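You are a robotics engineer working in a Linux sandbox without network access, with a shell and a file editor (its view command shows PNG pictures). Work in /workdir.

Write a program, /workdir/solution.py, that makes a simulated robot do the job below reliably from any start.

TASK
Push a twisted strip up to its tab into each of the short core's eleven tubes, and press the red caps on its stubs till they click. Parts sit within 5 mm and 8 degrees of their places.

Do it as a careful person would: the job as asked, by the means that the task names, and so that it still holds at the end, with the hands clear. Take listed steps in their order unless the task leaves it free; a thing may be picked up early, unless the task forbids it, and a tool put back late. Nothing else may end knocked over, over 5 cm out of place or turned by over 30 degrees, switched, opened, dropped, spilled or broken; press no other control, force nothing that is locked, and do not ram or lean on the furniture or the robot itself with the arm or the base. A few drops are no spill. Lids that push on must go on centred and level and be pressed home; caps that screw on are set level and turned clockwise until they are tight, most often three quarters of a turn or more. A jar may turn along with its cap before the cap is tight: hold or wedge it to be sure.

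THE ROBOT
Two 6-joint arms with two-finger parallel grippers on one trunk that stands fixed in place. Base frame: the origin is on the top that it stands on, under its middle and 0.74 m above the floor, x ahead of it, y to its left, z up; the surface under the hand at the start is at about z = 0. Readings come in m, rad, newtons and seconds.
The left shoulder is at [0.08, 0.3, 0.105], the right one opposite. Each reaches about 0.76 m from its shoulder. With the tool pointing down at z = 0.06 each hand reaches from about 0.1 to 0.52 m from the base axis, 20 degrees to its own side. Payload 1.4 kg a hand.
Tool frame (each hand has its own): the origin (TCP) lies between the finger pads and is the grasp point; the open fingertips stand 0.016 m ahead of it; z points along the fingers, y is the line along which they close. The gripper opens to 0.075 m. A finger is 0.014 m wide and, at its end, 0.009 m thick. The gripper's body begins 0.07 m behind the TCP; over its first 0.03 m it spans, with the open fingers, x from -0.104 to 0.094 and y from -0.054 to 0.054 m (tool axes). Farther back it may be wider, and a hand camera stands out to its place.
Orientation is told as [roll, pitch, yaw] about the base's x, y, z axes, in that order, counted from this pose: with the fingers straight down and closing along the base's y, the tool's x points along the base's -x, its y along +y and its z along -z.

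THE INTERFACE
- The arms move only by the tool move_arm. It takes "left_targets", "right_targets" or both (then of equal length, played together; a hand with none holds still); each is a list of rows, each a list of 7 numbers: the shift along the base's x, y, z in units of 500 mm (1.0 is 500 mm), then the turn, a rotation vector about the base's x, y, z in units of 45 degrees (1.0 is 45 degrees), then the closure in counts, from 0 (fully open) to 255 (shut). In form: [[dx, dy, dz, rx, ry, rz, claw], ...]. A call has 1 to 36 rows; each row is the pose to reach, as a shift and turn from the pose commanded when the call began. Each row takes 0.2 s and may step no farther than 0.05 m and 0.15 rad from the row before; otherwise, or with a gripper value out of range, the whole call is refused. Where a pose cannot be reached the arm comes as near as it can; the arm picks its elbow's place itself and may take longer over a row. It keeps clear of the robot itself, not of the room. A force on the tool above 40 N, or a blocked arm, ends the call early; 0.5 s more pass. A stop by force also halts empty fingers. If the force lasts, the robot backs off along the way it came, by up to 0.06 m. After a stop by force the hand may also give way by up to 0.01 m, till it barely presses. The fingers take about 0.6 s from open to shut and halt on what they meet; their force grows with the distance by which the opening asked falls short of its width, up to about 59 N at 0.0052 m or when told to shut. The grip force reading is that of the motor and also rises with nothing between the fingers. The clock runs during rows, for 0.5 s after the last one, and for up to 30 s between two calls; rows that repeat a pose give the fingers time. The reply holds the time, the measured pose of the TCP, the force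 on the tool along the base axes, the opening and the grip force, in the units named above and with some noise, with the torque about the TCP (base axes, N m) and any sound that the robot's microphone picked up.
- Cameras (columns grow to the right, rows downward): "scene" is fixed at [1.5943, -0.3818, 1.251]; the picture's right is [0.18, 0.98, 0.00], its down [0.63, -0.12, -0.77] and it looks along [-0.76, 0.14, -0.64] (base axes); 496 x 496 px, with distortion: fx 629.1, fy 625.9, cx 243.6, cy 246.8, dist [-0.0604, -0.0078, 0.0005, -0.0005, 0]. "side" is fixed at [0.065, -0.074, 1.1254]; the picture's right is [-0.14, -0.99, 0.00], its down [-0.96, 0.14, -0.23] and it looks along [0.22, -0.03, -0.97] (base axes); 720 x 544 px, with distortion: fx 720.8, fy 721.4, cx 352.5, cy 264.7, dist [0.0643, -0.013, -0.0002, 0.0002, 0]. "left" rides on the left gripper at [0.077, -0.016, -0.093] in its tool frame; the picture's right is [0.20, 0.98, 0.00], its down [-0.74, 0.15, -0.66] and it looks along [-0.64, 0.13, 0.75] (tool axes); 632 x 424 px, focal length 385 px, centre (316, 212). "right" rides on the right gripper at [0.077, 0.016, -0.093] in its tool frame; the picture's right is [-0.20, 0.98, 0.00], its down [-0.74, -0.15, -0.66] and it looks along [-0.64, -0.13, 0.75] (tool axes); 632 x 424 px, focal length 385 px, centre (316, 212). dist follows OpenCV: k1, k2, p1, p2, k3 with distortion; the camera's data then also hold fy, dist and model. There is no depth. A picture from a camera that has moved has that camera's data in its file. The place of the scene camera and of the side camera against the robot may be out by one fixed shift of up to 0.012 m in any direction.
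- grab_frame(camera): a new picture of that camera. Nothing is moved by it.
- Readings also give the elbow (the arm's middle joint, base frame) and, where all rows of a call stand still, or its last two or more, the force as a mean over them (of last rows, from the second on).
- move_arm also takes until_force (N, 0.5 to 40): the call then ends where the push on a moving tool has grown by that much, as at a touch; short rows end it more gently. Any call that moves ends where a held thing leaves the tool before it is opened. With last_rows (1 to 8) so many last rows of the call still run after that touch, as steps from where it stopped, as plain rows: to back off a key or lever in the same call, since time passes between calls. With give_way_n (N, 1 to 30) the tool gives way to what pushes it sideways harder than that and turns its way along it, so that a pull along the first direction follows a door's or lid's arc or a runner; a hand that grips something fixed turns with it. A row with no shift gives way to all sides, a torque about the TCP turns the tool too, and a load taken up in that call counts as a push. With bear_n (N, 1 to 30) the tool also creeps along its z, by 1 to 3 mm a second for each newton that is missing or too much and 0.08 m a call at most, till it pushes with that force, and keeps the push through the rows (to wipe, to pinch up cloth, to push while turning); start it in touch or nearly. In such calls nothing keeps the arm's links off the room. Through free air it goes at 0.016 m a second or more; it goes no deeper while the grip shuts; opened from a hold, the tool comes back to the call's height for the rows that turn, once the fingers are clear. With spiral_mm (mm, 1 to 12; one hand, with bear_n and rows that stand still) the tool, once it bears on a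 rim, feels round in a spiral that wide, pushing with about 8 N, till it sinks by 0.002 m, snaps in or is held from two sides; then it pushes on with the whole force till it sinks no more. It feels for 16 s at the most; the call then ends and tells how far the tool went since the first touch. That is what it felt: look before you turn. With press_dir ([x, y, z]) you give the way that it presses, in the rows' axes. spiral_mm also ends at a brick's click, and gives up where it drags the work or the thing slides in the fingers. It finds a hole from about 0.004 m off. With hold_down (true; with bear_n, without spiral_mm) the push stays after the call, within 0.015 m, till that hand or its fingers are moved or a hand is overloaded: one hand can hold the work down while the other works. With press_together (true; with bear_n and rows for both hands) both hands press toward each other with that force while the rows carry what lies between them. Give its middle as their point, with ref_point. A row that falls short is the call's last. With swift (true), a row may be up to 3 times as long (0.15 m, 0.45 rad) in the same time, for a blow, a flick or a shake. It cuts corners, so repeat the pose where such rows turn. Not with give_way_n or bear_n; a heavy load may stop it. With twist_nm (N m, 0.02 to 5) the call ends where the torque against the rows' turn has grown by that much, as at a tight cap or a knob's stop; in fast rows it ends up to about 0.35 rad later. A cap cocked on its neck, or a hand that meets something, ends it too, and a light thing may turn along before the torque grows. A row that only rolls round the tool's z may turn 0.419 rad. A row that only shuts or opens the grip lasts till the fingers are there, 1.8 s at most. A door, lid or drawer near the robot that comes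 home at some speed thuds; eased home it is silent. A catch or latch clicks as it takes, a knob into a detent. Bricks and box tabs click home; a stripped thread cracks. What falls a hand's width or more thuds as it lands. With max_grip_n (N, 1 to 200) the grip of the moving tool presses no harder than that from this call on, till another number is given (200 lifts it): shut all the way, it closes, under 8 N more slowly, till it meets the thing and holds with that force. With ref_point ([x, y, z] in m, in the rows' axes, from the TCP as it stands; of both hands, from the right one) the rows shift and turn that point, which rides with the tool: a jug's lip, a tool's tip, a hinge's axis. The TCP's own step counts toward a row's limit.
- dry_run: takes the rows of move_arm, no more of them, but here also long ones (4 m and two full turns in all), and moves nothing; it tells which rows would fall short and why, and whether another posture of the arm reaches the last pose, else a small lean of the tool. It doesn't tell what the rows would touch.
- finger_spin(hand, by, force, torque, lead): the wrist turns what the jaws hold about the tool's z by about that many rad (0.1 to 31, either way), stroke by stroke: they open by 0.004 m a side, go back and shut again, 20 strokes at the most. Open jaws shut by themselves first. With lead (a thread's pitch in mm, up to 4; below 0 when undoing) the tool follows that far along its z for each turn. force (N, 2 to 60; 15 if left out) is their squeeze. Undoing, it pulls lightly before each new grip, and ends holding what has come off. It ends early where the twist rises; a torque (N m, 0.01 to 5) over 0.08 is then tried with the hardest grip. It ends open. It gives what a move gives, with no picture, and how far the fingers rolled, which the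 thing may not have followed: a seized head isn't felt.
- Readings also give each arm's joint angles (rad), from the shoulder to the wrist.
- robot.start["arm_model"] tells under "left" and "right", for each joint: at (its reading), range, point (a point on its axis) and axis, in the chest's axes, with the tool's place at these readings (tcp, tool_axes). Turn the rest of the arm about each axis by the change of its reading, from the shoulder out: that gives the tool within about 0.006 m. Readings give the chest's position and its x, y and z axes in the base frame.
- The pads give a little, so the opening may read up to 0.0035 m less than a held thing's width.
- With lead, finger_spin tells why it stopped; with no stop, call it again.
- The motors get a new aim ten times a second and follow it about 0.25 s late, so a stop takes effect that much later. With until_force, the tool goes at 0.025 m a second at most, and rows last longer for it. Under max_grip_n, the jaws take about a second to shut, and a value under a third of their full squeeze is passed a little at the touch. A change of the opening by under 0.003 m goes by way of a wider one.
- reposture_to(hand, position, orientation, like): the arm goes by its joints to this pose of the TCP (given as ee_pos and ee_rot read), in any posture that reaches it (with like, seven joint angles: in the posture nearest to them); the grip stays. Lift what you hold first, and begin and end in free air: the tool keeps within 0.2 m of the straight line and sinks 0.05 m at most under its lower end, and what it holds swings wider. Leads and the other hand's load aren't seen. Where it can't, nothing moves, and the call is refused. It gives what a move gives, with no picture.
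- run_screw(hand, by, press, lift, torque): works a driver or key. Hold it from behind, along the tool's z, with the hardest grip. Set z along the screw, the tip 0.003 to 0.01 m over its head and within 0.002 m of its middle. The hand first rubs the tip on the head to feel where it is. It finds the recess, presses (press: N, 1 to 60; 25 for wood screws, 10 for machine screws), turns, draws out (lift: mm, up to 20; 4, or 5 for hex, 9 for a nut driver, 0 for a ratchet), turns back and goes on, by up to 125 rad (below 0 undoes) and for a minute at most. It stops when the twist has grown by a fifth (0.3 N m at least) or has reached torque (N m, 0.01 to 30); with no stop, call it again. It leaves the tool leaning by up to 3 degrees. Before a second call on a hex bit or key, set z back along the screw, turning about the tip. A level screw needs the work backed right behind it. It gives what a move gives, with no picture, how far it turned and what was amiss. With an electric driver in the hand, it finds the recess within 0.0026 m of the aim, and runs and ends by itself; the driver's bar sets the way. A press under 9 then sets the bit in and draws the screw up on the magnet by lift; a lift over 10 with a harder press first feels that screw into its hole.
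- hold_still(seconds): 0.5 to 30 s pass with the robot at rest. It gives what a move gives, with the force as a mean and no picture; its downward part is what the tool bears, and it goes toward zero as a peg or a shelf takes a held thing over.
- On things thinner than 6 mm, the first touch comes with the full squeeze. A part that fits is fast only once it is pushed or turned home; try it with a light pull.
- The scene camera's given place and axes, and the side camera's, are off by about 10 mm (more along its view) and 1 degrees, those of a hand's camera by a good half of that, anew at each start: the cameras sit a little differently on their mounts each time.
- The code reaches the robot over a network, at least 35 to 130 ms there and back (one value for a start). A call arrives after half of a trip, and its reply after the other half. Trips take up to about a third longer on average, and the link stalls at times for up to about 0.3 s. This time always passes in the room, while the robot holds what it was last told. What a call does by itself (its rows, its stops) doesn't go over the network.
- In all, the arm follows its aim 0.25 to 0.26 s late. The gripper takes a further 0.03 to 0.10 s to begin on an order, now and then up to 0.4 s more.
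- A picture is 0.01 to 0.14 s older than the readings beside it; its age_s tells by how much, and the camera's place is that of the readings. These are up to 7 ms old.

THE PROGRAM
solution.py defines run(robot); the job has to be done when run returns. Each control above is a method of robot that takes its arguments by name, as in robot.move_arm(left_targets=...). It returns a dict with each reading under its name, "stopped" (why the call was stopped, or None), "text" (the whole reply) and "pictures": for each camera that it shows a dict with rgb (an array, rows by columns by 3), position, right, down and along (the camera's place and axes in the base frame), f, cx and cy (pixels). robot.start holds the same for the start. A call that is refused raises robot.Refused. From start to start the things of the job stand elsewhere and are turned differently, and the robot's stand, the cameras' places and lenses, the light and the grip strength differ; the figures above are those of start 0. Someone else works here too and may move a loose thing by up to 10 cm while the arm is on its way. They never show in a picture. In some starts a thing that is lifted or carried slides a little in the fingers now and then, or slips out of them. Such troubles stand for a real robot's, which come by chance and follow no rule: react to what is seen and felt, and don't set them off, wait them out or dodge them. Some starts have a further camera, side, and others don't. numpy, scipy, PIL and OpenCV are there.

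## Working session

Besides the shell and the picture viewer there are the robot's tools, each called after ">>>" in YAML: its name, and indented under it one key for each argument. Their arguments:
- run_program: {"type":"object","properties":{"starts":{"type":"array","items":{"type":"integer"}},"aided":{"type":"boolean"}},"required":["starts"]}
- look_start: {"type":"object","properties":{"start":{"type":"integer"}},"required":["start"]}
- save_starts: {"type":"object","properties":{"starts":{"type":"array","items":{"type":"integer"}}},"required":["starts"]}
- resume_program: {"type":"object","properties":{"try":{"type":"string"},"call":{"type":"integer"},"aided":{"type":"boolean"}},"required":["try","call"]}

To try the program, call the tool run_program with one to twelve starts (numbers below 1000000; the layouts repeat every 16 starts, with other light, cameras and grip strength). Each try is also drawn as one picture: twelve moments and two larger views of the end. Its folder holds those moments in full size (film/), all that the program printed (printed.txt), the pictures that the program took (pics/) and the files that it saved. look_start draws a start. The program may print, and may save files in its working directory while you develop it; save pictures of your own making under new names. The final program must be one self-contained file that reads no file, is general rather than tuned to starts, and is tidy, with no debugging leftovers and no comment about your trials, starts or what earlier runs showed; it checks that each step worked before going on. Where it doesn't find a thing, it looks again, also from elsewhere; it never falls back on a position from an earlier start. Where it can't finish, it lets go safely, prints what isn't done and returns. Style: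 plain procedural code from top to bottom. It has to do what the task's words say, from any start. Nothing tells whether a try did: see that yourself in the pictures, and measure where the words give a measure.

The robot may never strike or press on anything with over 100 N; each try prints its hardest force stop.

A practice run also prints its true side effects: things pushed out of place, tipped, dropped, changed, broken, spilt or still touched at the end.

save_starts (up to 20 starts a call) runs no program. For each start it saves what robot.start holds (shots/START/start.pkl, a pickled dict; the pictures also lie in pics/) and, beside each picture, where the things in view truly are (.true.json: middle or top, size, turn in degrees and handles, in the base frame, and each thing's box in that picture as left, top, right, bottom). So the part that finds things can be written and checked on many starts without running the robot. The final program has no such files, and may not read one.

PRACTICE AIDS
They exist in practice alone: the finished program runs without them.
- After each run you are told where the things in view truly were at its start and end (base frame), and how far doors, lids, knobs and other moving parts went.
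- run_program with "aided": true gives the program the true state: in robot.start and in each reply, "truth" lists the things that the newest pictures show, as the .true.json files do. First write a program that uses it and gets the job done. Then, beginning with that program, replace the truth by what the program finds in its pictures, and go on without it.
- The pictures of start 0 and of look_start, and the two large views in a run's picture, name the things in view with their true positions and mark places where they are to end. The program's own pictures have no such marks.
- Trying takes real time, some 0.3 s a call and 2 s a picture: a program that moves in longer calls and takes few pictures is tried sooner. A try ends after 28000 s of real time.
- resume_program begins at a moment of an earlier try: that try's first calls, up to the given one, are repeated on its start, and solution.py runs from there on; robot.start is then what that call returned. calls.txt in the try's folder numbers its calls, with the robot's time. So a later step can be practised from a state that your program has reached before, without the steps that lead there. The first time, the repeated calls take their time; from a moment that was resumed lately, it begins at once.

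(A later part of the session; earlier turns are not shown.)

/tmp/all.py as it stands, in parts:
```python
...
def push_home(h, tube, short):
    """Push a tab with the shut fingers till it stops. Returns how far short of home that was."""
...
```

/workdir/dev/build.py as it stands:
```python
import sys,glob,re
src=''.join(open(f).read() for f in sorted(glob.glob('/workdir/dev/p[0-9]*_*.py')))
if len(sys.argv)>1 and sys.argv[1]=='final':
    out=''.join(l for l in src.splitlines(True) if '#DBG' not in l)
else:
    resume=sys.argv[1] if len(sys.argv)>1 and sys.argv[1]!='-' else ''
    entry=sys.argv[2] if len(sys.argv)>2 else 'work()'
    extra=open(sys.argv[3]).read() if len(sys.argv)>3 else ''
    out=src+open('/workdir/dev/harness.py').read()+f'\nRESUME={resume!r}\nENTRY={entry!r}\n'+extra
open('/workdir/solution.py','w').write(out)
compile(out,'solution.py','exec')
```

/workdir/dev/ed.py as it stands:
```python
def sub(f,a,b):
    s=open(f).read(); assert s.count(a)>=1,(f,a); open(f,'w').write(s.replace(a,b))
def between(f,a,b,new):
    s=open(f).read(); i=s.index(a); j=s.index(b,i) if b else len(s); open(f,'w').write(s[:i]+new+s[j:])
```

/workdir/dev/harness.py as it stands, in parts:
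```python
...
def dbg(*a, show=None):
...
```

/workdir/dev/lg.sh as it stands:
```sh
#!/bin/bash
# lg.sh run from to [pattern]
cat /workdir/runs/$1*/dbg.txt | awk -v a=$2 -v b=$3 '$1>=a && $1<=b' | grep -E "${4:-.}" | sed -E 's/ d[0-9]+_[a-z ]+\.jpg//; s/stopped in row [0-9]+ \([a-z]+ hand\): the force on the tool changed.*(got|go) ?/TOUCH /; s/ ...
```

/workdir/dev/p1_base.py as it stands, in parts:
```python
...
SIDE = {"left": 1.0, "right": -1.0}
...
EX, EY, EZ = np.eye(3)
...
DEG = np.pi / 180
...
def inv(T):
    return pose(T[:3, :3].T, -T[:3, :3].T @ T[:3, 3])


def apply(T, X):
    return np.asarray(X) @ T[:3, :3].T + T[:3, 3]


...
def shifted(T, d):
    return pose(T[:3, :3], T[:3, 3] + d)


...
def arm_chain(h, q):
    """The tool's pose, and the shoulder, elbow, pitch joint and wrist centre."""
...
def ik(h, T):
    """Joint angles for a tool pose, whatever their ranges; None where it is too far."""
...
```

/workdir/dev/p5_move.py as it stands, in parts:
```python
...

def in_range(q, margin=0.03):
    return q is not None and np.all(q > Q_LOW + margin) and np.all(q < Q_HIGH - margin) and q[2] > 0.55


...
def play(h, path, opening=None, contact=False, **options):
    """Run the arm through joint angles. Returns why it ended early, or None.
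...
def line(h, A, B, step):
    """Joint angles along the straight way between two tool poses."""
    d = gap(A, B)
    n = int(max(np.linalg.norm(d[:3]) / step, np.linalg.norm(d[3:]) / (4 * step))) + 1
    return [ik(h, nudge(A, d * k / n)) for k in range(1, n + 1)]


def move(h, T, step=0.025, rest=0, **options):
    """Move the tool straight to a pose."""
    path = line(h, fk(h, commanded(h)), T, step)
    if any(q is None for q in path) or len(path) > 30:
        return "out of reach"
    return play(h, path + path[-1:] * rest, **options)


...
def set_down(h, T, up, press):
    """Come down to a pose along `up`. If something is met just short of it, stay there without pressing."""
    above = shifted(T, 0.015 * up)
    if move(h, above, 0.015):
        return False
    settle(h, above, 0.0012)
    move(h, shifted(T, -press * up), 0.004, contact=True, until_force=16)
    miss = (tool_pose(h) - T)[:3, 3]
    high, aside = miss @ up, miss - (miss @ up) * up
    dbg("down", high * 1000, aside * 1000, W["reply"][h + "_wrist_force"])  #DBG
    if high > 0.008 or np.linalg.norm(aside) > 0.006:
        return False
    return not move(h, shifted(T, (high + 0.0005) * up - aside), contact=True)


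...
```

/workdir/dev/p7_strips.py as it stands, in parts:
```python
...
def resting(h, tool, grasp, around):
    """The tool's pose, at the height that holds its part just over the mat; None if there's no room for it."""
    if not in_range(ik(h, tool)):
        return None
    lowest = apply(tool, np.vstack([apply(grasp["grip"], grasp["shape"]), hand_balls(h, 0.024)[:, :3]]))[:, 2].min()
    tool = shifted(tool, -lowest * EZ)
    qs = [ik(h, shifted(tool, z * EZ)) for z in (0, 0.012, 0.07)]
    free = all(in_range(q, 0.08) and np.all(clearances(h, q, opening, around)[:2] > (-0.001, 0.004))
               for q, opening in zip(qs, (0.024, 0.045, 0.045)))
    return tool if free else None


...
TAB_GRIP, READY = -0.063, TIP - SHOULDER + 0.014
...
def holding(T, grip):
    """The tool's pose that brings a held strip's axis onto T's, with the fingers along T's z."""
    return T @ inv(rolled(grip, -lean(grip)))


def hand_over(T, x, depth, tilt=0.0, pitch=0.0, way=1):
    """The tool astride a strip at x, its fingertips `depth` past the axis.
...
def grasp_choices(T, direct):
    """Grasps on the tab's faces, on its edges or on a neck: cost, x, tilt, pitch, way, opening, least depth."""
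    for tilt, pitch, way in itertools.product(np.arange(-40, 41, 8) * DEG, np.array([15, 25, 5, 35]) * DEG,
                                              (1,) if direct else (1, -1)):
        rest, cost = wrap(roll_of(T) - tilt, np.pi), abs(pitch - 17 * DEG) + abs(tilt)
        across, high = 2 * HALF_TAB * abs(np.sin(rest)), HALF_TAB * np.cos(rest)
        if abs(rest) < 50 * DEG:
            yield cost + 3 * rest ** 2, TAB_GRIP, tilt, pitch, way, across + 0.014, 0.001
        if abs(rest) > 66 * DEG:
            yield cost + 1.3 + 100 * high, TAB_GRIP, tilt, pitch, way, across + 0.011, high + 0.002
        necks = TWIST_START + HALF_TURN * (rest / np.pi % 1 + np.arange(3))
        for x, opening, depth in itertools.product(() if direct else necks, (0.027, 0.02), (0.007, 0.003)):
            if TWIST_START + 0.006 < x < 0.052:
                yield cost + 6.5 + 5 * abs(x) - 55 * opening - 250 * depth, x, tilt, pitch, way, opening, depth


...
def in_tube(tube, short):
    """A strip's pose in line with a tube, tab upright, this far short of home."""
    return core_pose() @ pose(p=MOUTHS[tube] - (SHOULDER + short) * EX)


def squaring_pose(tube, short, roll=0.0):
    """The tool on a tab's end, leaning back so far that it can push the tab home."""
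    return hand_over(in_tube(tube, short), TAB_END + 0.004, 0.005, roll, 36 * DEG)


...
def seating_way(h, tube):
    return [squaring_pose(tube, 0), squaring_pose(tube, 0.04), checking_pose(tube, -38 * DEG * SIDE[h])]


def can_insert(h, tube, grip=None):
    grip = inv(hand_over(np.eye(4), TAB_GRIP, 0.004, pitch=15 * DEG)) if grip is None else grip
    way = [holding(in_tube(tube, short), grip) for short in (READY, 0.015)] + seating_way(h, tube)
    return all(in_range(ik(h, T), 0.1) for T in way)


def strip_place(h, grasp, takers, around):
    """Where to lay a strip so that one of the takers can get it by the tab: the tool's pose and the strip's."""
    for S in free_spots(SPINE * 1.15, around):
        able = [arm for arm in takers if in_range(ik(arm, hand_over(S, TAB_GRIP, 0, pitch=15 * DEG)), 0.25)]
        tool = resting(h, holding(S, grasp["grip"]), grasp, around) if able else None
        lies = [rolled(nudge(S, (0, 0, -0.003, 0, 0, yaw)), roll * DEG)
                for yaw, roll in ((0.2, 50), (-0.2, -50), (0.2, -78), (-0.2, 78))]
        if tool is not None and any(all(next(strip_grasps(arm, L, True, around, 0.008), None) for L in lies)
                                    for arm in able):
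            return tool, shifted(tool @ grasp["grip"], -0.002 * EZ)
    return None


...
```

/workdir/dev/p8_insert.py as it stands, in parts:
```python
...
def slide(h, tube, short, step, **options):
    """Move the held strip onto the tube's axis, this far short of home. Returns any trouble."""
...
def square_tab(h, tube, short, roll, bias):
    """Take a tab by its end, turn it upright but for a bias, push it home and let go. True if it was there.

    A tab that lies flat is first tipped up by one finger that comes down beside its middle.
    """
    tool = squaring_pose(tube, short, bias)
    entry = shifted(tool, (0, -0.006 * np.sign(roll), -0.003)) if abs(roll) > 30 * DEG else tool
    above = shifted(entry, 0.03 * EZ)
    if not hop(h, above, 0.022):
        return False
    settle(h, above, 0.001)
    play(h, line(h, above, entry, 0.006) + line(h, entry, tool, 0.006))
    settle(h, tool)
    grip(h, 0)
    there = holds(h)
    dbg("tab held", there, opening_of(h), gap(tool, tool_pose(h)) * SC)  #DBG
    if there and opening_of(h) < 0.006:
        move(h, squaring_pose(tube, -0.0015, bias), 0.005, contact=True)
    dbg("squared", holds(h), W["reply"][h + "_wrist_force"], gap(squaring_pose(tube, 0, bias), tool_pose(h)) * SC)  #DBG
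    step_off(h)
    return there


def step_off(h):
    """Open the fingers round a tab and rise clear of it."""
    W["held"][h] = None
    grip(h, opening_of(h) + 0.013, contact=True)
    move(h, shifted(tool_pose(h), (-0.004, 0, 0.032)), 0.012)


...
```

```bash
cd /workdir/dev; python - <<'E'
from ed import *
sub('p5_move.py',"until_force=16)","until_force=28)")
sub('p5_move.py','''def in_range(q, margin=0.03):''','''def camera_room(h, q):
    """How much nearer the hand's camera may come to its own shoulder and upper arm."""
    T, (shoulder, elbow, *_) = arm_chain(h, q)
    d = np.linalg.norm(np.linspace(shoulder, elbow, 27) - apply(T, (0.068, -0.02 * SIDE[h], -0.106)), axis=1)
    return min(d[0] - 0.077, d.min() - 0.064)


def in_range(q, margin=0.03):''')
sub('p7_strips.py',"np.array([15, 25, 5, 35]) * DEG","np.array([15, 25, 5, 35, -3]) * DEG")
between('p7_strips.py','def can_insert(','def strip_place(','''def can_insert(h, tube, grip=None):
    """Whether the arm can fill a tube with this grip, or with one of the usual ones."""
    if grip is None:
        return any(can_insert(h, tube, inv(hand_over(np.eye(4), TAB_GRIP, 0.004, pitch=p * DEG))) for p in (15, -3))
    way = [holding(in_tube(tube, short), grip) for short in (READY + 0.006, 0.015)] + seating_way(h, tube)
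    return all(in_range(q, 0.1) and camera_room(h, q) > 0.002 for q in (ik(h, T) for T in way))


''')
sub('p8_insert.py','''            return None
        trouble = slide(h, tube, READY - 0.04''','''            return None
        held["taken"] = held["grip"]
        trouble = slide(h, tube, READY - 0.04''')
sub('p8_insert.py','''        move(h, squaring_pose(tube, -0.0015, bias), 0.005, contact=True)
''','''        push_home(h, tool, squaring_pose(tube, -0.003, bias))
''')
sub('p8_insert.py','''def step_off(h):''','''def push_home(h, start, home):
    """Push a held tab home, raising and lowering it, since the strip's edges catch on the mouth's rim."""
    start, end = shifted(start, 0.002 * EZ), shifted(home, 0.002 * EZ)
    rocking = [ik(h, shifted(home, z * EZ)) for z in (0.004, 0.0045, 0.002, 0, -0.0015)]
    play(h, [ik(h, start)] + line(h, start, end, 0.004) + rocking, contact=True)


def step_off(h):''')
E
cat ed.py; python build.py; (python fake.py 5 6 8 9 > /tmp/a.txt &  python fake.py 7 10 13 12 > /tmp/b.txt; wait); cat /tmp/a.txt /tmp/b.txt | cut -c1-260
python build.py /workdir/runs/019_start28/pic0097.pkl@97 'seat("left",0,0.0184,0)'
```

```text
def sub(f,a,b):
    s=open(f).read(); assert s.count(a)>=1,(f,a); open(f,'w').write(s.replace(a,b))
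def between(f,a,b,new):
    s=open(f).read(); i=s.index(a); j=s.index(b,i) if b else len(s); open(f,'w').write(s[:i]+new+s[j:])
5 [0.31  0.094] L L ln L Le L Re Re R R ln R ln Re 19 l l l l lr lr lr lr lr lr lr []
6 [ 0.36  -0.156] R L rn- L L R R rs- R R Re ln Re ls- R 13 lr lr lr lr r r r r r r r []
8 [ 0.31  -0.106] L L L R R R R ln- rn R ln R ln- R rs- R 25 lr lr lr lr lr lr lr r r r r []
9 [0.36  0.144] L L L L L L L R R R rn rn R 6 l l l l l l l lr lr lr lr []
7 [ 0.36  -0.156] ln- Le L rs- R R R R R R R rs- R rn rn R 11 lr lr lr lr r r r r r r r []
10 [ 0.31  -0.106] L R L L R R R ls- R le- Re ln- ls- R rs- R 19 lr lr lr lr lr lr lr r r r r []
13 [ 0.36  -0.189] L L L R R R rs- R le- le- Re ln Re rn- R rs- R 17 lr lr lr r r r r r r r r []
12 [0.36  0.077] ls- L L ln- L ln Le R R R R ln R ln- Re rs- R 18 l l l l lr lr lr lr lr lr lr []
```

>>> resume_program:
  try: "019_start28"
  call: 97
  aided: true

```text
start 28: the program ran to its end; ended at 251 s after 17 calls; force stops 0; side effects: none; picture: runs/021_start28/film.png
truly, at the start (base frame, m): tabbed strip middle [0.256, 0.46, 0.01], turned 176.0 degrees; tabbed strip middle [0.212, 0.327, 0.009], turned 141.0 degrees; tabbed strip middle [0.455, 0.41, 0.009], turned 78.0 degrees; tabbed strip middle [0.239, 0.185, 0.019], turned -177.0 degrees; tabbed strip middle [0.279, -0.046, 0.009], turned -125.0 degrees; tabbed strip middle [0.346, 0.36, 0.018], turned 104.0 degrees; tabbed strip middle [0.368, -0.41, 0.009], turned 131.0 degrees; tabbed strip middle [0.359, -0.207, 0.03], turned 0.0 degrees; tabbed strip middle [0.359, -0.24, 0.03], turned 0.0 degrees; tabbed strip middle [0.359, -0.273, 0.03], turned 0.0 degrees; tabbed strip middle [0.207, -0.31, 0.009], turned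 -76.0 degrees; red dust cap middle [0.277, 0.184, 0.01], turned 73.0 degrees; red dust cap middle [0.278, 0.121, 0.01], turned -177.0 degrees; leaflet middle [0.632, 0.07, 0.133], turned -91.0 degrees
truly, at the end (base frame, m): tabbed strip middle [0.256, 0.46, 0.01], turned 176.0 degrees; tabbed strip middle [0.212, 0.327, 0.009], turned 141.0 degrees; tabbed strip middle [0.455, 0.41, 0.009], turned 78.0 degrees; tabbed strip middle [0.23, 0.128, 0.01], turned 35.0 degrees; tabbed strip middle [0.409, 0.185, 0.043], turned 0.0 degrees; tabbed strip middle [0.346, 0.36, 0.018], turned 104.0 degrees; tabbed strip middle [0.368, -0.41, 0.009], turned 131.0 degrees; tabbed strip middle [0.359, -0.207, 0.03], turned 0.0 degrees; tabbed strip middle [0.359, -0.24, 0.03], turned 0.0 degrees; tabbed strip middle [0.359, -0.273, 0.03], turned 0.0 degrees; tabbed strip middle [0.207, -0.31, 0.009], turned -76.0 degrees; red dust cap middle [0.277, 0.184, 0.01], turned 73.0 degrees; red dust cap middle [0.278, 0.121, 0.01], turned -177.0 degrees; leaflet middle [0.632, 0.07, 0.133], turned -91.0 degrees
```

```bash
cd /workdir/dev; W=150 ./lg.sh 021 0 2000; python build.py
```

```text
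102 tab held False 0 [-0.424,0.485,0.491,-0.137,0.243,-0.295] 
102 squared False [-0.2, 0.6, 0.8] [14.5,0.5,-10.3,-0.1,0.2,-0.3] 
106 tab True 0.721 [-3.9,-0.1,-1.4,0.1,-0.0,0.0] [(0.405, 0.043, 180)]
109 tab held True 0.0011 [-0.706,0.88,-0.497,0.16,0.081,-0.131] 
110 squared True [-5.4, 0.3, 11.1] [-0.315,-0.239,0.269,-0.243,0.175,0.1] 
114 tab True 0.7485 [0.3,-0.0,-1.4,-0.0,-0.0,-0.0] [(0.409, 0.043, 180)]
114 sim 250.7 real 156 cpu 3
```

```bash
df -h /workdir | tail -1; du -sh /workdir/runs/019_start16 /workdir/runs; free -m | head -2
```

```text
/dev/vda        252G  2.7G   79G   4% /
120M	/workdir/runs/019_start16
970M	/workdir/runs
               total        used        free      shared  buff/cache   available
Mem:            3987         323        3689          13         196        3663
```

>>> run_program:
  starts: [18,22,23,24,25,37,27,45]
  aided: true

```text
start 18: the program ran to its end; ended at 1513 s after 806 calls; force stops 0; side effects: none; picture: runs/022_start18/film.png
truly, at the start (base frame, m): tabbed strip middle [0.407, 0.327, 0.03], turned -4.0 degrees; tabbed strip middle [0.366, 0.401, 0.009], turned 165.0 degrees; tabbed strip middle [0.265, -0.053, 0.009], turned -147.0 degrees; tabbed strip middle [0.359, 0.228, 0.03], turned 0.0 degrees; tabbed strip middle [0.221, 0.14, 0.009], turned 99.0 degrees; tabbed strip middle [0.359, 0.162, 0.03], turned 0.0 degrees; tabbed strip middle [0.359, -0.274, 0.03], turned 0.0 degrees; tabbed strip middle [0.359, -0.307, 0.03], turned 0.0 degrees; tabbed strip middle [0.405, -0.493, 0.009], turned 54.0 degrees; tabbed strip middle [0.215, -0.236, 0.009], turned -116.0 degrees; tabbed strip middle [0.302, -0.177, 0.01], turned 101.0 degrees; red dust cap middle [0.197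, 0.104, 0.01], turned -86.0 degrees; red dust cap middle [0.281, -0.212, 0.01], turned 73.0 degrees; leaflet middle [0.635, -0.072, 0.133], turned -91.0 degrees
truly, at the end (base frame, m): tabbed strip middle [0.409, 0.085, 0.043], turned 0.0 degrees; tabbed strip middle [0.408, -0.082, 0.043], turned 0.0 degrees; tabbed strip middle [0.407, -0.167, 0.043], turned 0.0 degrees; tabbed strip middle [0.408, 0.057, 0.043], turned 0.0 degrees; tabbed strip middle [0.409, -0.054, 0.043], turned 0.0 degrees; tabbed strip middle [0.409, -0.111, 0.043], turned 0.0 degrees; tabbed strip middle [0.406, 0.029, 0.043], turned 1.0 degrees; tabbed strip middle [0.408, 0.001, 0.043], turned 0.0 degrees; tabbed strip middle [0.409, -0.194, 0.043], turned 0.0 degrees; tabbed strip middle [0.408, -0.027, 0.043], turned 1.0 degrees; tabbed strip middle [0.409, -0.139, 0.043], turned 0.0 degrees; red dust cap middle [0.415, -0.19, 0.081], turned -116.0 degrees; red dust cap middle [0.415, 0.08, 0.081], turned 118.0 degrees

start 22: the program ran to its end; ended at 1813 s after 1124 calls; force stops 2, the hardest at 45 N; side effects: none; picture: runs/022_start22/film.png
truly, at the start (base frame, m): tabbed strip middle [0.37, 0.295, 0.013], turned -104.0 degrees; tabbed strip middle [0.359, 0.194, 0.03], turned 0.0 degrees; tabbed strip middle [0.303, 0.316, 0.009], turned 117.0 degrees; tabbed strip middle [0.359, 0.128, 0.03], turned 0.0 degrees; tabbed strip middle [0.231, 0.015, 0.009], turned -46.0 degrees; tabbed strip middle [0.323, 0.024, 0.015], turned 85.0 degrees; tabbed strip middle [0.289, -0.105, 0.009], turned 178.0 degrees; tabbed strip middle [0.359, -0.407, 0.03], turned 0.0 degrees; tabbed strip middle [0.293, -0.598, 0.009], turned -146.0 degrees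; tabbed strip middle [0.359, -0.473, 0.03], turned 0.0 degrees; tabbed strip middle [0.275, -0.283, 0.01], turned -129.0 degrees; red dust cap middle [0.198, -0.155, 0.01], turned -161.0 degrees; red dust cap middle [0.228, -0.416, 0.01], turned -140.0 degrees; leaflet middle [0.627, -0.171, 0.133], turned -92.0 degrees
truly, at the end (base frame, m): tabbed strip middle [0.405, -0.239, 0.043], turned -1.0 degrees; tabbed strip middle [0.407, -0.043, 0.043], turned 0.0 degrees; tabbed strip middle [0.405, -0.267, 0.043], turned -1.0 degrees; tabbed strip middle [0.406, -0.071, 0.043], turned 0.0 degrees; tabbed strip middle [0.408, -0.1, 0.043], turned 0.0 degrees; tabbed strip middle [0.405, -0.016, 0.043], turned 0.0 degrees; tabbed strip middle [0.231, -0.051, 0.009], turned -57.0 degrees; tabbed strip middle [0.406, -0.128, 0.043], turned 0.0 degrees; tabbed strip middle [0.406, -0.182, 0.043], turned 0.0 degrees; tabbed strip middle [0.406, -0.155, 0.043], turned -1.0 degrees; tabbed strip middle [0.406, -0.211, 0.043], turned -1.0 degrees; red dust cap middle [0.198, -0.155, 0.01], turned -161.0 degrees; red dust cap middle [0.228, -0.416, 0.01], turned -140.0 degrees; leaflet middle [0.627, -0.171, 0.133], turned -92.0 degrees

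start 23: the program ran to its end; ended at 1407 s after 855 calls; force stops 1, the hardest at 43 N; side effects: none; picture: runs/022_start23/film.png
truly, at the start (base frame, m): tabbed strip middle [0.194, 0.126, 0.009], turned 91.0 degrees; tabbed strip middle [0.325, 0.272, 0.012], turned -51.0 degrees; tabbed strip middle [0.359, 0.161, 0.03], turned 0.0 degrees; tabbed strip middle [0.347, 0.008, 0.015], turned 89.0 degrees; tabbed strip middle [0.255, -0.155, 0.009], turned -155.0 degrees; tabbed strip middle [0.238, -0.017, 0.009], turned 97.0 degrees; tabbed strip middle [0.191, -0.378, 0.009], turned -3.0 degrees; tabbed strip middle [0.359, -0.407, 0.03], turned 0.0 degrees; tabbed strip middle [0.253, -0.255, 0.01], turned 3.0 degrees; tabbed strip middle [0.359, -0.473, 0.03], turned 0.0 degrees; tabbed strip middle [0.405, -0.565, 0.009], turned 46.0 degrees; red dust cap middle [0.133, -0.098, 0.01], turned 2.0 degrees; red dust cap middle [0.289, -0.303, 0.01], turned 29.0 degrees; leaflet middle [0.635, -0.147, 0.133], turned -90.0 degrees
truly, at the end (base frame, m): tabbed strip middle [0.409, -0.24, 0.043], turned 0.0 degrees; tabbed strip middle [0.406, -0.015, 0.043], turned 0.0 degrees; tabbed strip middle [0.407, -0.042, 0.043], turned 0.0 degrees; tabbed strip middle [0.409, -0.211, 0.043], turned 0.0 degrees; tabbed strip middle [0.408, -0.182, 0.043], turned 0.0 degrees; tabbed strip middle [0.408, -0.071, 0.043], turned 0.0 degrees; tabbed strip middle [0.409, -0.267, 0.043], turned 0.0 degrees; tabbed strip middle [0.409, -0.128, 0.043], turned 0.0 degrees; tabbed strip middle [0.409, -0.1, 0.043], turned 0.0 degrees; tabbed strip middle [0.409, -0.156, 0.043], turned 0.0 degrees; tabbed strip middle [0.409, -0.295, 0.043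], turned 0.0 degrees; red dust cap middle [0.415, -0.29, 0.081], turned -28.0 degrees; red dust cap middle [0.415, -0.02, 0.081], turned 31.0 degrees; leaflet middle [0.635, -0.147, 0.133], turned -90.0 degrees

start 24: the program ran to its end; ended at 1267 s after 721 calls; force stops 0; side effects: none; picture: runs/022_start24/film.png
truly, at the start (base frame, m): tabbed strip middle [0.279, 0.099, 0.015], turned -100.0 degrees; tabbed strip middle [0.309, 0.244, 0.03], turned 0.0 degrees; tabbed strip middle [0.309, 0.211, 0.03], turned 0.0 degrees; tabbed strip middle [0.127, 0.029, 0.009], turned 95.0 degrees; tabbed strip middle [0.259, -0.065, 0.009], turned -117.0 degrees; tabbed strip middle [0.304, 0.323, 0.009], turned 169.0 degrees; tabbed strip middle [0.198, -0.434, 0.01], turned -90.0 degrees; tabbed strip middle [0.226, -0.226, 0.01], turned 32.0 degrees; tabbed strip middle [0.309, -0.39, 0.03], turned 0.0 degrees; tabbed strip middle [0.309, -0.423, 0.03], turned 0.0 degrees; tabbed strip middle [0.344, -0.528, 0.01], turned -178.0 degrees; red dust cap middle [0.171, 0.199, 0.01], turned -179.0 degrees; red dust cap middle [0.24, -0.053, 0.01], turned -10.0 degrees; leaflet middle [0.576, -0.121, 0.133], turned -92.0 degrees
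truly, at the end (base frame, m): tabbed strip middle [0.358, -0.021, 0.043], turned 0.0 degrees; tabbed strip middle [0.359, 0.034, 0.043], turned 0.0 degrees; tabbed strip middle [0.358, 0.007, 0.043], turned 0.0 degrees; tabbed strip middle [0.359, -0.133, 0.043], turned 1.0 degrees; tabbed strip middle [0.359, -0.217, 0.043], turned 0.0 degrees; tabbed strip middle [0.357, -0.161, 0.043], turned 0.0 degrees; tabbed strip middle [0.359, -0.106, 0.043], turned 0.0 degrees; tabbed strip middle [0.359, -0.246, 0.043], turned 0.0 degrees; tabbed strip middle [0.359, -0.049, 0.043], turned 0.0 degrees; tabbed strip middle [0.358, -0.077, 0.043], turned 0.0 degrees; tabbed strip middle [0.359, -0.189, 0.043], turned 1.0 degrees; red dust cap middle [0.365, 0.03, 0.081], turned 161.0 degrees; red dust cap middle [0.365, -0.24, 0.081], turned -25.0 degrees; leaflet middle [0.576, -0.121, 0.133], turned -92.0 degrees

start 25: the program ran to its end; ended at 1562 s after 824 calls; force stops 0; side effects: none; picture: runs/022_start25/film.png
truly, at the start (base frame, m): tabbed strip middle [0.272, 0.293, 0.009], turned -48.0 degrees; tabbed strip middle [0.326, 0.54, 0.022], turned 22.0 degrees; tabbed strip middle [0.359, 0.461, 0.03], turned 0.0 degrees; tabbed strip middle [0.323, 0.129, 0.009], turned -55.0 degrees; tabbed strip middle [0.359, 0.395, 0.03], turned 0.0 degrees; tabbed strip middle [0.359, 0.362, 0.03], turned 0.0 degrees; tabbed strip middle [0.359, -0.074, 0.03], turned 0.0 degrees; tabbed strip middle [0.196, -0.028, 0.009], turned 174.0 degrees; tabbed strip middle [0.359, -0.14, 0.03], turned 0.0 degrees; tabbed strip middle [0.385, -0.264, 0.009], turned 12.0 degrees; tabbed strip middle [0.235, -0.263, 0.009], turned -79.0 degrees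; red dust cap middle [0.174, 0.019, 0.01], turned -68.0 degrees; red dust cap middle [0.193, 0.104, 0.01], turned -6.0 degrees; leaflet middle [0.628, 0.129, 0.133], turned -91.0 degrees
truly, at the end (base frame, m): tabbed strip middle [0.408, 0.146, 0.043], turned -1.0 degrees; tabbed strip middle [0.409, 0.257, 0.043], turned 0.0 degrees; tabbed strip middle [0.409, 0.285, 0.043], turned 0.0 degrees; tabbed strip middle [0.409, 0.201, 0.043], turned -1.0 degrees; tabbed strip middle [0.408, 0.23, 0.043], turned -1.0 degrees; tabbed strip middle [0.409, 0.173, 0.043], turned -2.0 degrees; tabbed strip middle [0.408, 0.117, 0.043], turned -1.0 degrees; tabbed strip middle [0.408, 0.006, 0.043], turned 0.0 degrees; tabbed strip middle [0.407, 0.061, 0.043], turned 0.0 degrees; tabbed strip middle [0.407, 0.089, 0.043], turned -1.0 degrees; tabbed strip middle [0.407, 0.033, 0.043], turned 0.0 degrees; red dust cap middle [0.234, -0.006, 0.01], turned -56.0 degrees; red dust cap middle [0.415, 0.28, 0.081], turned 25.0 degrees; leaflet middle [0.628, 0.129, 0.133], turned -91.0 degrees

start 37: the program ran to its end; ended at 1282 s after 728 calls; force stops 0; side effects: none; picture: runs/022_start37/film.png
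truly, at the start (base frame, m): tabbed strip middle [0.309, 0.477, 0.03], turned 0.0 degrees; tabbed strip middle [0.182, 0.242, 0.009], turned -100.0 degrees; tabbed strip middle [0.309, 0.411, 0.03], turned 0.0 degrees; tabbed strip middle [0.186, 0.412, 0.009], turned 90.0 degrees; tabbed strip middle [0.228, 0.544, 0.009], turned 6.0 degrees; tabbed strip middle [0.292, 0.054, 0.009], turned -95.0 degrees; tabbed strip middle [0.162, 0.034, 0.009], turned -32.0 degrees; tabbed strip middle [0.173, -0.091, 0.01], turned -160.0 degrees; tabbed strip middle [0.201, -0.136, 0.019], turned -13.0 degrees; tabbed strip middle [0.307, -0.347, 0.01], turned 45.0 degrees; tabbed strip middle [0.309, -0.256, 0.03], turned 0.0 degrees; red dust cap middle [0.167, 0.055, 0.01], turned 141.0 degrees; red dust cap middle [0.287, 0.182, 0.01], turned -26.0 degrees; leaflet middle [0.579, 0.076, 0.133], turned -91.0 degrees
truly, at the end (base frame, m): tabbed strip middle [0.359, 0.207, 0.043], turned -1.0 degrees; tabbed strip middle [0.359, -0.045, 0.043], turned 0.0 degrees; tabbed strip middle [0.359, 0.039, 0.043], turned -1.0 degrees; tabbed strip middle [0.357, 0.012, 0.043], turned 0.0 degrees; tabbed strip middle [0.359, 0.236, 0.043], turned -1.0 degrees; tabbed strip middle [0.359, 0.18, 0.043], turned 0.0 degrees; tabbed strip middle [0.359, 0.151, 0.043], turned 0.0 degrees; tabbed strip middle [0.359, 0.095, 0.043], turned 1.0 degrees; tabbed strip middle [0.359, 0.067, 0.043], turned 0.0 degrees; tabbed strip middle [0.359, -0.017, 0.043], turned -1.0 degrees; tabbed strip middle [0.358, 0.122, 0.043], turned 0.0 degrees; red dust cap middle [0.365, -0.04, 0.081], turned 159.0 degrees; red dust cap middle [0.365, 0.23, 0.081], turned 15.0 degrees; leaflet middle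 [0.579, 0.076, 0.133], turned -91.0 degrees

start 27: the program ran to its end; ended at 1295 s after 743 calls; force stops 4, the hardest at 52 N; side effects: none; picture: runs/022_start27/film.png
truly, at the start (base frame, m): tabbed strip middle [0.359, 0.227, 0.03], turned 0.0 degrees; tabbed strip middle [0.359, 0.194, 0.03], turned 0.0 degrees; tabbed strip middle [0.285, 0.324, 0.009], turned 33.0 degrees; tabbed strip middle [0.302, -0.111, 0.009], turned 81.0 degrees; tabbed strip middle [0.359, 0.095, 0.03], turned 0.0 degrees; tabbed strip middle [0.249, 0.08, 0.009], turned -88.0 degrees; tabbed strip middle [0.359, -0.374, 0.03], turned 0.0 degrees; tabbed strip middle [0.244, -0.174, 0.009], turned -125.0 degrees; tabbed strip middle [0.359, -0.44, 0.03], turned 0.0 degrees; tabbed strip middle [0.296, -0.608, 0.009], turned 147.0 degrees; tabbed strip middle [0.216, -0.419, 0.01], turned -114.0 degrees; red dust cap middle [0.254, -0.057, 0.01], turned -163.0 degrees; red dust cap middle [0.277, -0.258, 0.01], turned -137.0 degrees; leaflet middle [0.634, -0.073, 0.133], turned -90.0 degrees
truly, at the end (base frame, m): tabbed strip middle [0.227, -0.058, 0.01], turned -52.0 degrees; tabbed strip middle [0.359, 0.193, 0.03], turned 1.0 degrees; tabbed strip middle [0.13, 0.068, 0.009], turned 96.0 degrees; tabbed strip middle [0.405, -0.015, 0.042], turned 0.0 degrees; tabbed strip middle [0.253, -0.008, 0.01], turned -37.0 degrees; tabbed strip middle [0.407, -0.127, 0.043], turned 0.0 degrees; tabbed strip middle [0.407, -0.043, 0.043], turned 0.0 degrees; tabbed strip middle [0.17, -0.194, 0.01], turned -28.0 degrees; tabbed strip middle [0.407, -0.099, 0.043], turned 0.0 degrees; tabbed strip middle [0.286, -0.151, 0.01], turned 3.0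 degrees; tabbed strip middle [0.407, -0.071, 0.043], turned 0.0 degrees; red dust cap middle [0.225, -0.118, 0.01], turned -164.0 degrees; red dust cap middle [0.277, -0.258, 0.01], turned -137.0 degrees; leaflet middle [0.634, -0.073, 0.133], turned -90.0 degrees

start 45: the program ran to its end; ended at 1262 s after 708 calls; force stops 0; side effects: none; picture: runs/022_start45/film.png
truly, at the start (base frame, m): tabbed strip middle [0.355, 0.282, 0.009], turned -1.0 degrees; tabbed strip middle [0.368, 0.306, 0.009], turned 173.0 degrees; tabbed strip middle [0.359, 0.161, 0.03], turned 0.0 degrees; tabbed strip middle [0.194, 0.002, 0.009], turned -6.0 degrees; tabbed strip middle [0.359, 0.095, 0.03], turned 0.0 degrees; tabbed strip middle [0.359, 0.062, 0.03], turned 0.0 degrees; tabbed strip middle [0.242, -0.391, 0.009], turned -90.0 degrees; tabbed strip middle [0.228, -0.137, 0.009], turned 130.0 degrees; tabbed strip middle [0.268, -0.292, 0.009], turned -161.0 degrees; tabbed strip middle [0.359, -0.415, 0.018], turned -94.0 degrees; tabbed strip middle [0.393, -0.585, 0.01], turned -164.0 degrees; red dust cap middle [0.179, 0.03, 0.01], turned 28.0 degrees; red dust cap middle [0.332, -0.141, 0.01], turned -130.0 degrees; leaflet middle [0.627, -0.177, 0.133], turned -92.0 degrees
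truly, at the end (base frame, m): tabbed strip middle [0.409, -0.015, 0.043], turned 0.0 degrees; tabbed strip middle [0.195, -0.363, 0.009], turned 48.0 degrees; tabbed strip middle [0.409, -0.043, 0.043], turned 0.0 degrees; tabbed strip middle [0.258, -0.004, 0.015], turned -95.0 degrees; tabbed strip middle [0.408, -0.071, 0.043], turned 0.0 degrees; tabbed strip middle [0.409, -0.1, 0.043], turned 0.0 degrees; tabbed strip middle [0.408, -0.155, 0.043], turned -1.0 degrees; tabbed strip middle [0.408, -0.127, 0.043], turned -1.0 degrees; tabbed strip middle [0.226, -0.137, 0.009], turned -7.0 degrees; tabbed strip middle [0.359, -0.415, 0.018], turned -94.0 degrees; tabbed strip middle [0.227, -0.036, 0.009], turned 37.0 degrees; red dust cap middle [0.179, 0.03, 0.01], turned 28.0 degrees; red dust cap middle [0.281, -0.078, 0.01], turned -129.0 degrees; leaflet middle [0.627, -0.177, 0.133], turned -92.0 degrees
```

```bash
cd /workdir/dev; cat > sm.sh <<'E'
#!/bin/bash
# sm.sh run [from]: one line a step
W=220 ./lg.sh $1 ${2:-0} 9999 "chose|plan|give up|shut|>>|CRASH|Error|exit|Not done|tab held" | grep -v "head pan.*]$" | sed -E 's/head pan, tilt: \[[^]]*\] \| //' | awk '$2=="chose"{printf "\n%s %s%s",$1,$3,substr($4,1,1); if($NF=="True") printf "*"} $2=="plan"{printf " %s%s%s%s%s%s%s",$4,$5,$6,$7,$8,$9,$10} $2=="shut"{printf " %s%s",$3,($5=="True"?"":" EMPTY")} $2=="give"{printf " GIVEUP@%s %s",$1,$4} $2=="tab"{printf " %s",($4=="True"?"s":"MISS")} $2==">>"{printf " [%s %s %s %s]",$1,$3,$4,$5}'; echo; tail -n 12 /workdir/runs/$1*/dbg.txt | grep -E "Not done|exit|Error"
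E
chmod +x sm.sh; for s in 27 45; do echo == $s; ./sm.sh 022_start$s; done
```

```text
== 27

54 0l (-0.063,0,15,1,0.003,0.014,-1) [62 the force on]
63 0l (-0.063,0,15,1,0.003,0.014,-1) [71 the force on]
72 0l (-0.063,32,15,1,0.001,0.02,15) 0 EMPTY
81 0r (-0.063,8,15,1,0.003,0.028,37) 0.0008 s s s s s s s s
199 1l (-0.063,0,15,1,0.001,0.014,-1) [208 the force on]
209 1r (-0.063,0,15,1,0.001,0.015,-2) 0.0005 s s
255 2r (-0.063,0,15,1,0.005,0.015,-2) 0.0011 s s
301 3r (-0.063,0,15,1,0.001,0.015,-3) 0.0008 s s
362 4l* (0.013,24,-3,1,0.003,0.027,79) 0.0058
381 4r (0.022,0,5,1,0.007,0.027,-60) 0.0081
397 4r (-0.063,8,5,1,0.001,0.018,9) 0.001 GIVEUP@431 True
440 4r* (-0.063,24,5,-1,0.001,0.023,22) 0.0006 [453 TOUCH  ]
456 4r (-0.063,0,5,1,0.007,0.014,0) [459 right OOR: row]
459 4r* (-0.063,16,15,-1,0.001,0.03,42) 0.0006 [473 TOUCH  ]
476 4r (-0.063,0,15,1,0.007,0.015,-3) 0.0012 GIVEUP@519 True [523 TOUCH  ]
526 4r (-0.063,0,-3,1,0.007,0.014,0) [529 right OOR: row]
529 4r* (-0.063,0,5,1,0.005,0.031,-46) 0.0018 s s s s
601 5l*
605 5l* (-0.063,-16,-3,-1,0.003,0.027,-31) [611 TOUCH  ]
612 5l* (-0.063,-16,-3,-1,0.003,0.027,-32) [617 TOUCH  ] 0.0011 GIVEUP@625 True
633 5l* (-0.063,16,5,1,0.003,0.016,-4) 0.0011
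650 5r (-0.063,0,5,1,0.007,0.014,-1) 0.0019 GIVEUP@667 True
679 5l* (-0.063,8,5,1,0.001,0.017,7) [687 the force on]
688 5r (-0.063,-8,25,1,0.005,0.015,-2) 0.0011 GIVEUP@728 True [732 TOUCH  ]
exit
== 45

54 capN* (40,0,0.046)True 0.0226
69 0l (-0.063,16,15,1,0.003,0.026,31) 0.0009 s
101 1l (-0.063,0,15,1,0.001,0.014,1) 0.0006 s
133 2l (-0.063,0,15,1,0.001,0.014,0) 0.0008 s
168 3l (-0.063,0,15,1,0.001,0.014,0) 0.0007 s
201 4r (-0.063,16,-3,1,0.001,0.03,43) 0.0008 s s s s s s
295 5r (-0.063,-16,15,1,0.001,0.026,-30) 0.0006 s
324 6l* (-0.063,0,15,-1,0.005,0.034,76) 0.0218
339 6r* (-0.063,0,35,-1,0.005,0.034,-75) 0.0221
356 6r (-0.063,0,-3,1,0.005,0.034,-74) 0.0215 MISS MISS
402 6r* (-0.063,8,35,-1,0.001,0.029,39) 0.0008
418 6r (-0.063,0,5,1,0.007,0.014,0) 0.0025 GIVEUP@434 True
442 6r
457 6r* (-0.063,0,25,-1,0.007,0.014,0) 0.0012
472 6r (-0.063,0,15,1,0.007,0.014,0) 0.0011 [499 TOUCH  ] [505 TOUCH  ] [512 TOUCH  ] GIVEUP@514 True
523 6l* (-0.063,-8,15,-1,0.003,0.035,84) 0.0222
537 6r NoneNone
540 6r (-0.063,0,25,1,0.003,0.035,-89) 0.0226 GIVEUP@592 True
600 6r (-0.063,0,25,1,0.007,0.014,0) 0.001 [617 TOUCH  ] [630 TOUCH  ] [642 TOUCH  ] [653 TOUCH  ] GIVEUP@655 True
664 6r
668 6r* (-0.025,0,15,1,0.007,0.027,-89) 0.0085 [683 TOUCH  ] GIVEUP@683 True [697 the held thing]
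exit
```

```bash
cd /workdir/dev; W=170 ./lg.sh 022_start27 0 100 | grep -v "head pan.*]$" | grep -v "sim " | cut -c1-150 | head -70
```

```text
1 empty {'left': (0.0002, 43.3), 'right': (0.0001, 42.7)} 
17 found [0.36,-0.149,-0.025] [0.5,1.3,-1.3,0.4,1.7,6.9] 
30 found [0.369,-0.153,-0.01] [-0.2,0.3,-1.1,-0.4,-0.0,1.0] 
54   strip [0.365,-0.445,0.03] -0.7157 -1.978 224 True 
54   strip [0.3,-0.611,0.009] 146.8 56.14 230 True 
54   strip [0.222,-0.422,0.01] -115.1 1.568 167 True 
54   strip [0.366,-0.375,0.03] -0.07409 -1.981 239 True 
54   strip [0.251,-0.172,0.01] -125.6 44.77 218 False 
54   strip [0.31,-0.115,0.011] 79.24 47.61 248 True 
54   strip [0.258,0.08,0.01] -88.76 -74.57 264 True 
54   strip [0.369,0.095,0.03] -0.7766 -3.339 169 False 
54   strip [0.29,0.329,0.01] 31.31 45.82 239 False 
54   strip [0.372,0.197,0.03] -0.9956 -0.837 171 True 
54   strip [0.369,0.233,0.015] -2.345 -2.556 221 True 
54   cap [0.285,-0.26,0.01] True 
54   cap [0.263,-0.061,0.01] True 
54 chose 0 left [0.372,0.197,0.03] -0.9956 -0.837 False 
56 close True 190.1 [0.377,0.202,0.03] -0.5536 -1.088
56 plan -0.000642 (-0.063, 0, 15, 1, 0.003, 0.014, -1) False 
62   >> the force on the tool passed its limit at 52 N 
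62 down 17.53 [-0.2,-5.6,0.0] [-2.5, 0.2, 21.0] 
63 chose 0 left [0.379,0.236,0.03] -1.337 -2.272 False 
65 close True 212.9 [0.378,0.236,0.03] -0.624 -1.125
65 plan -0.001278 (-0.063, 0, 15, 1, 0.003, 0.014, -1) False 
71   >> the force on the tool passed its limit at 46 N 
71 down 19.33 [-0.0,-6.1,-0.0] [-3.1, 1.4, 21.5] 
72 chose 0 left [0.29,0.329,0.01] 31.31 45.82 False 
74 close True 212.8 [0.301,0.338,0.01] 32.5 46.6
74 plan 0.0002834 (-0.063, 32, 15, 1, 0.001, 0.02, 15) False 
77 down 1.592 [-1.1,2.3,1.6] [1.8, -5.0, 9.3] 
78 at grasp [-0.1,1.5,-2.5,-0.7,0.1,1.0] 
79 shut 0 42.6 False [-0.9,0.8,-2.0,-0.7,-0.5,0.5] 
81 chose 0 right [0.31,-0.115,0.011] 79.24 47.61 False 
83 close True 210 [0.309,-0.108,0.009] 79.91 45.06
83 plan 0.000292 (-0.063, 8, 15, 1, 0.003, 0.028, 37) False 
89 down 2.183 [-0.695,-0.097,0.094] [0.8, 0.1, 13.1] 
90 at grasp [-0.5,-0.0,-3.1,0.1,0.1,0.1] 
91 shut 0.0008 56.1 True [-0.9,0.2,-3.0,-0.0,0.1,0.1] 
96 grip False 39 288 [1.7,0.5,-1.9,-2.0,-4.0,0.6] [-0.058,0.245,0.128]
98 grip True 176 298 [1.9,0.6,-4.9,0.4,1.3,-0.5] [-0.075,0.192,0.191]
98 off 138.3 4.921 8.253 
```

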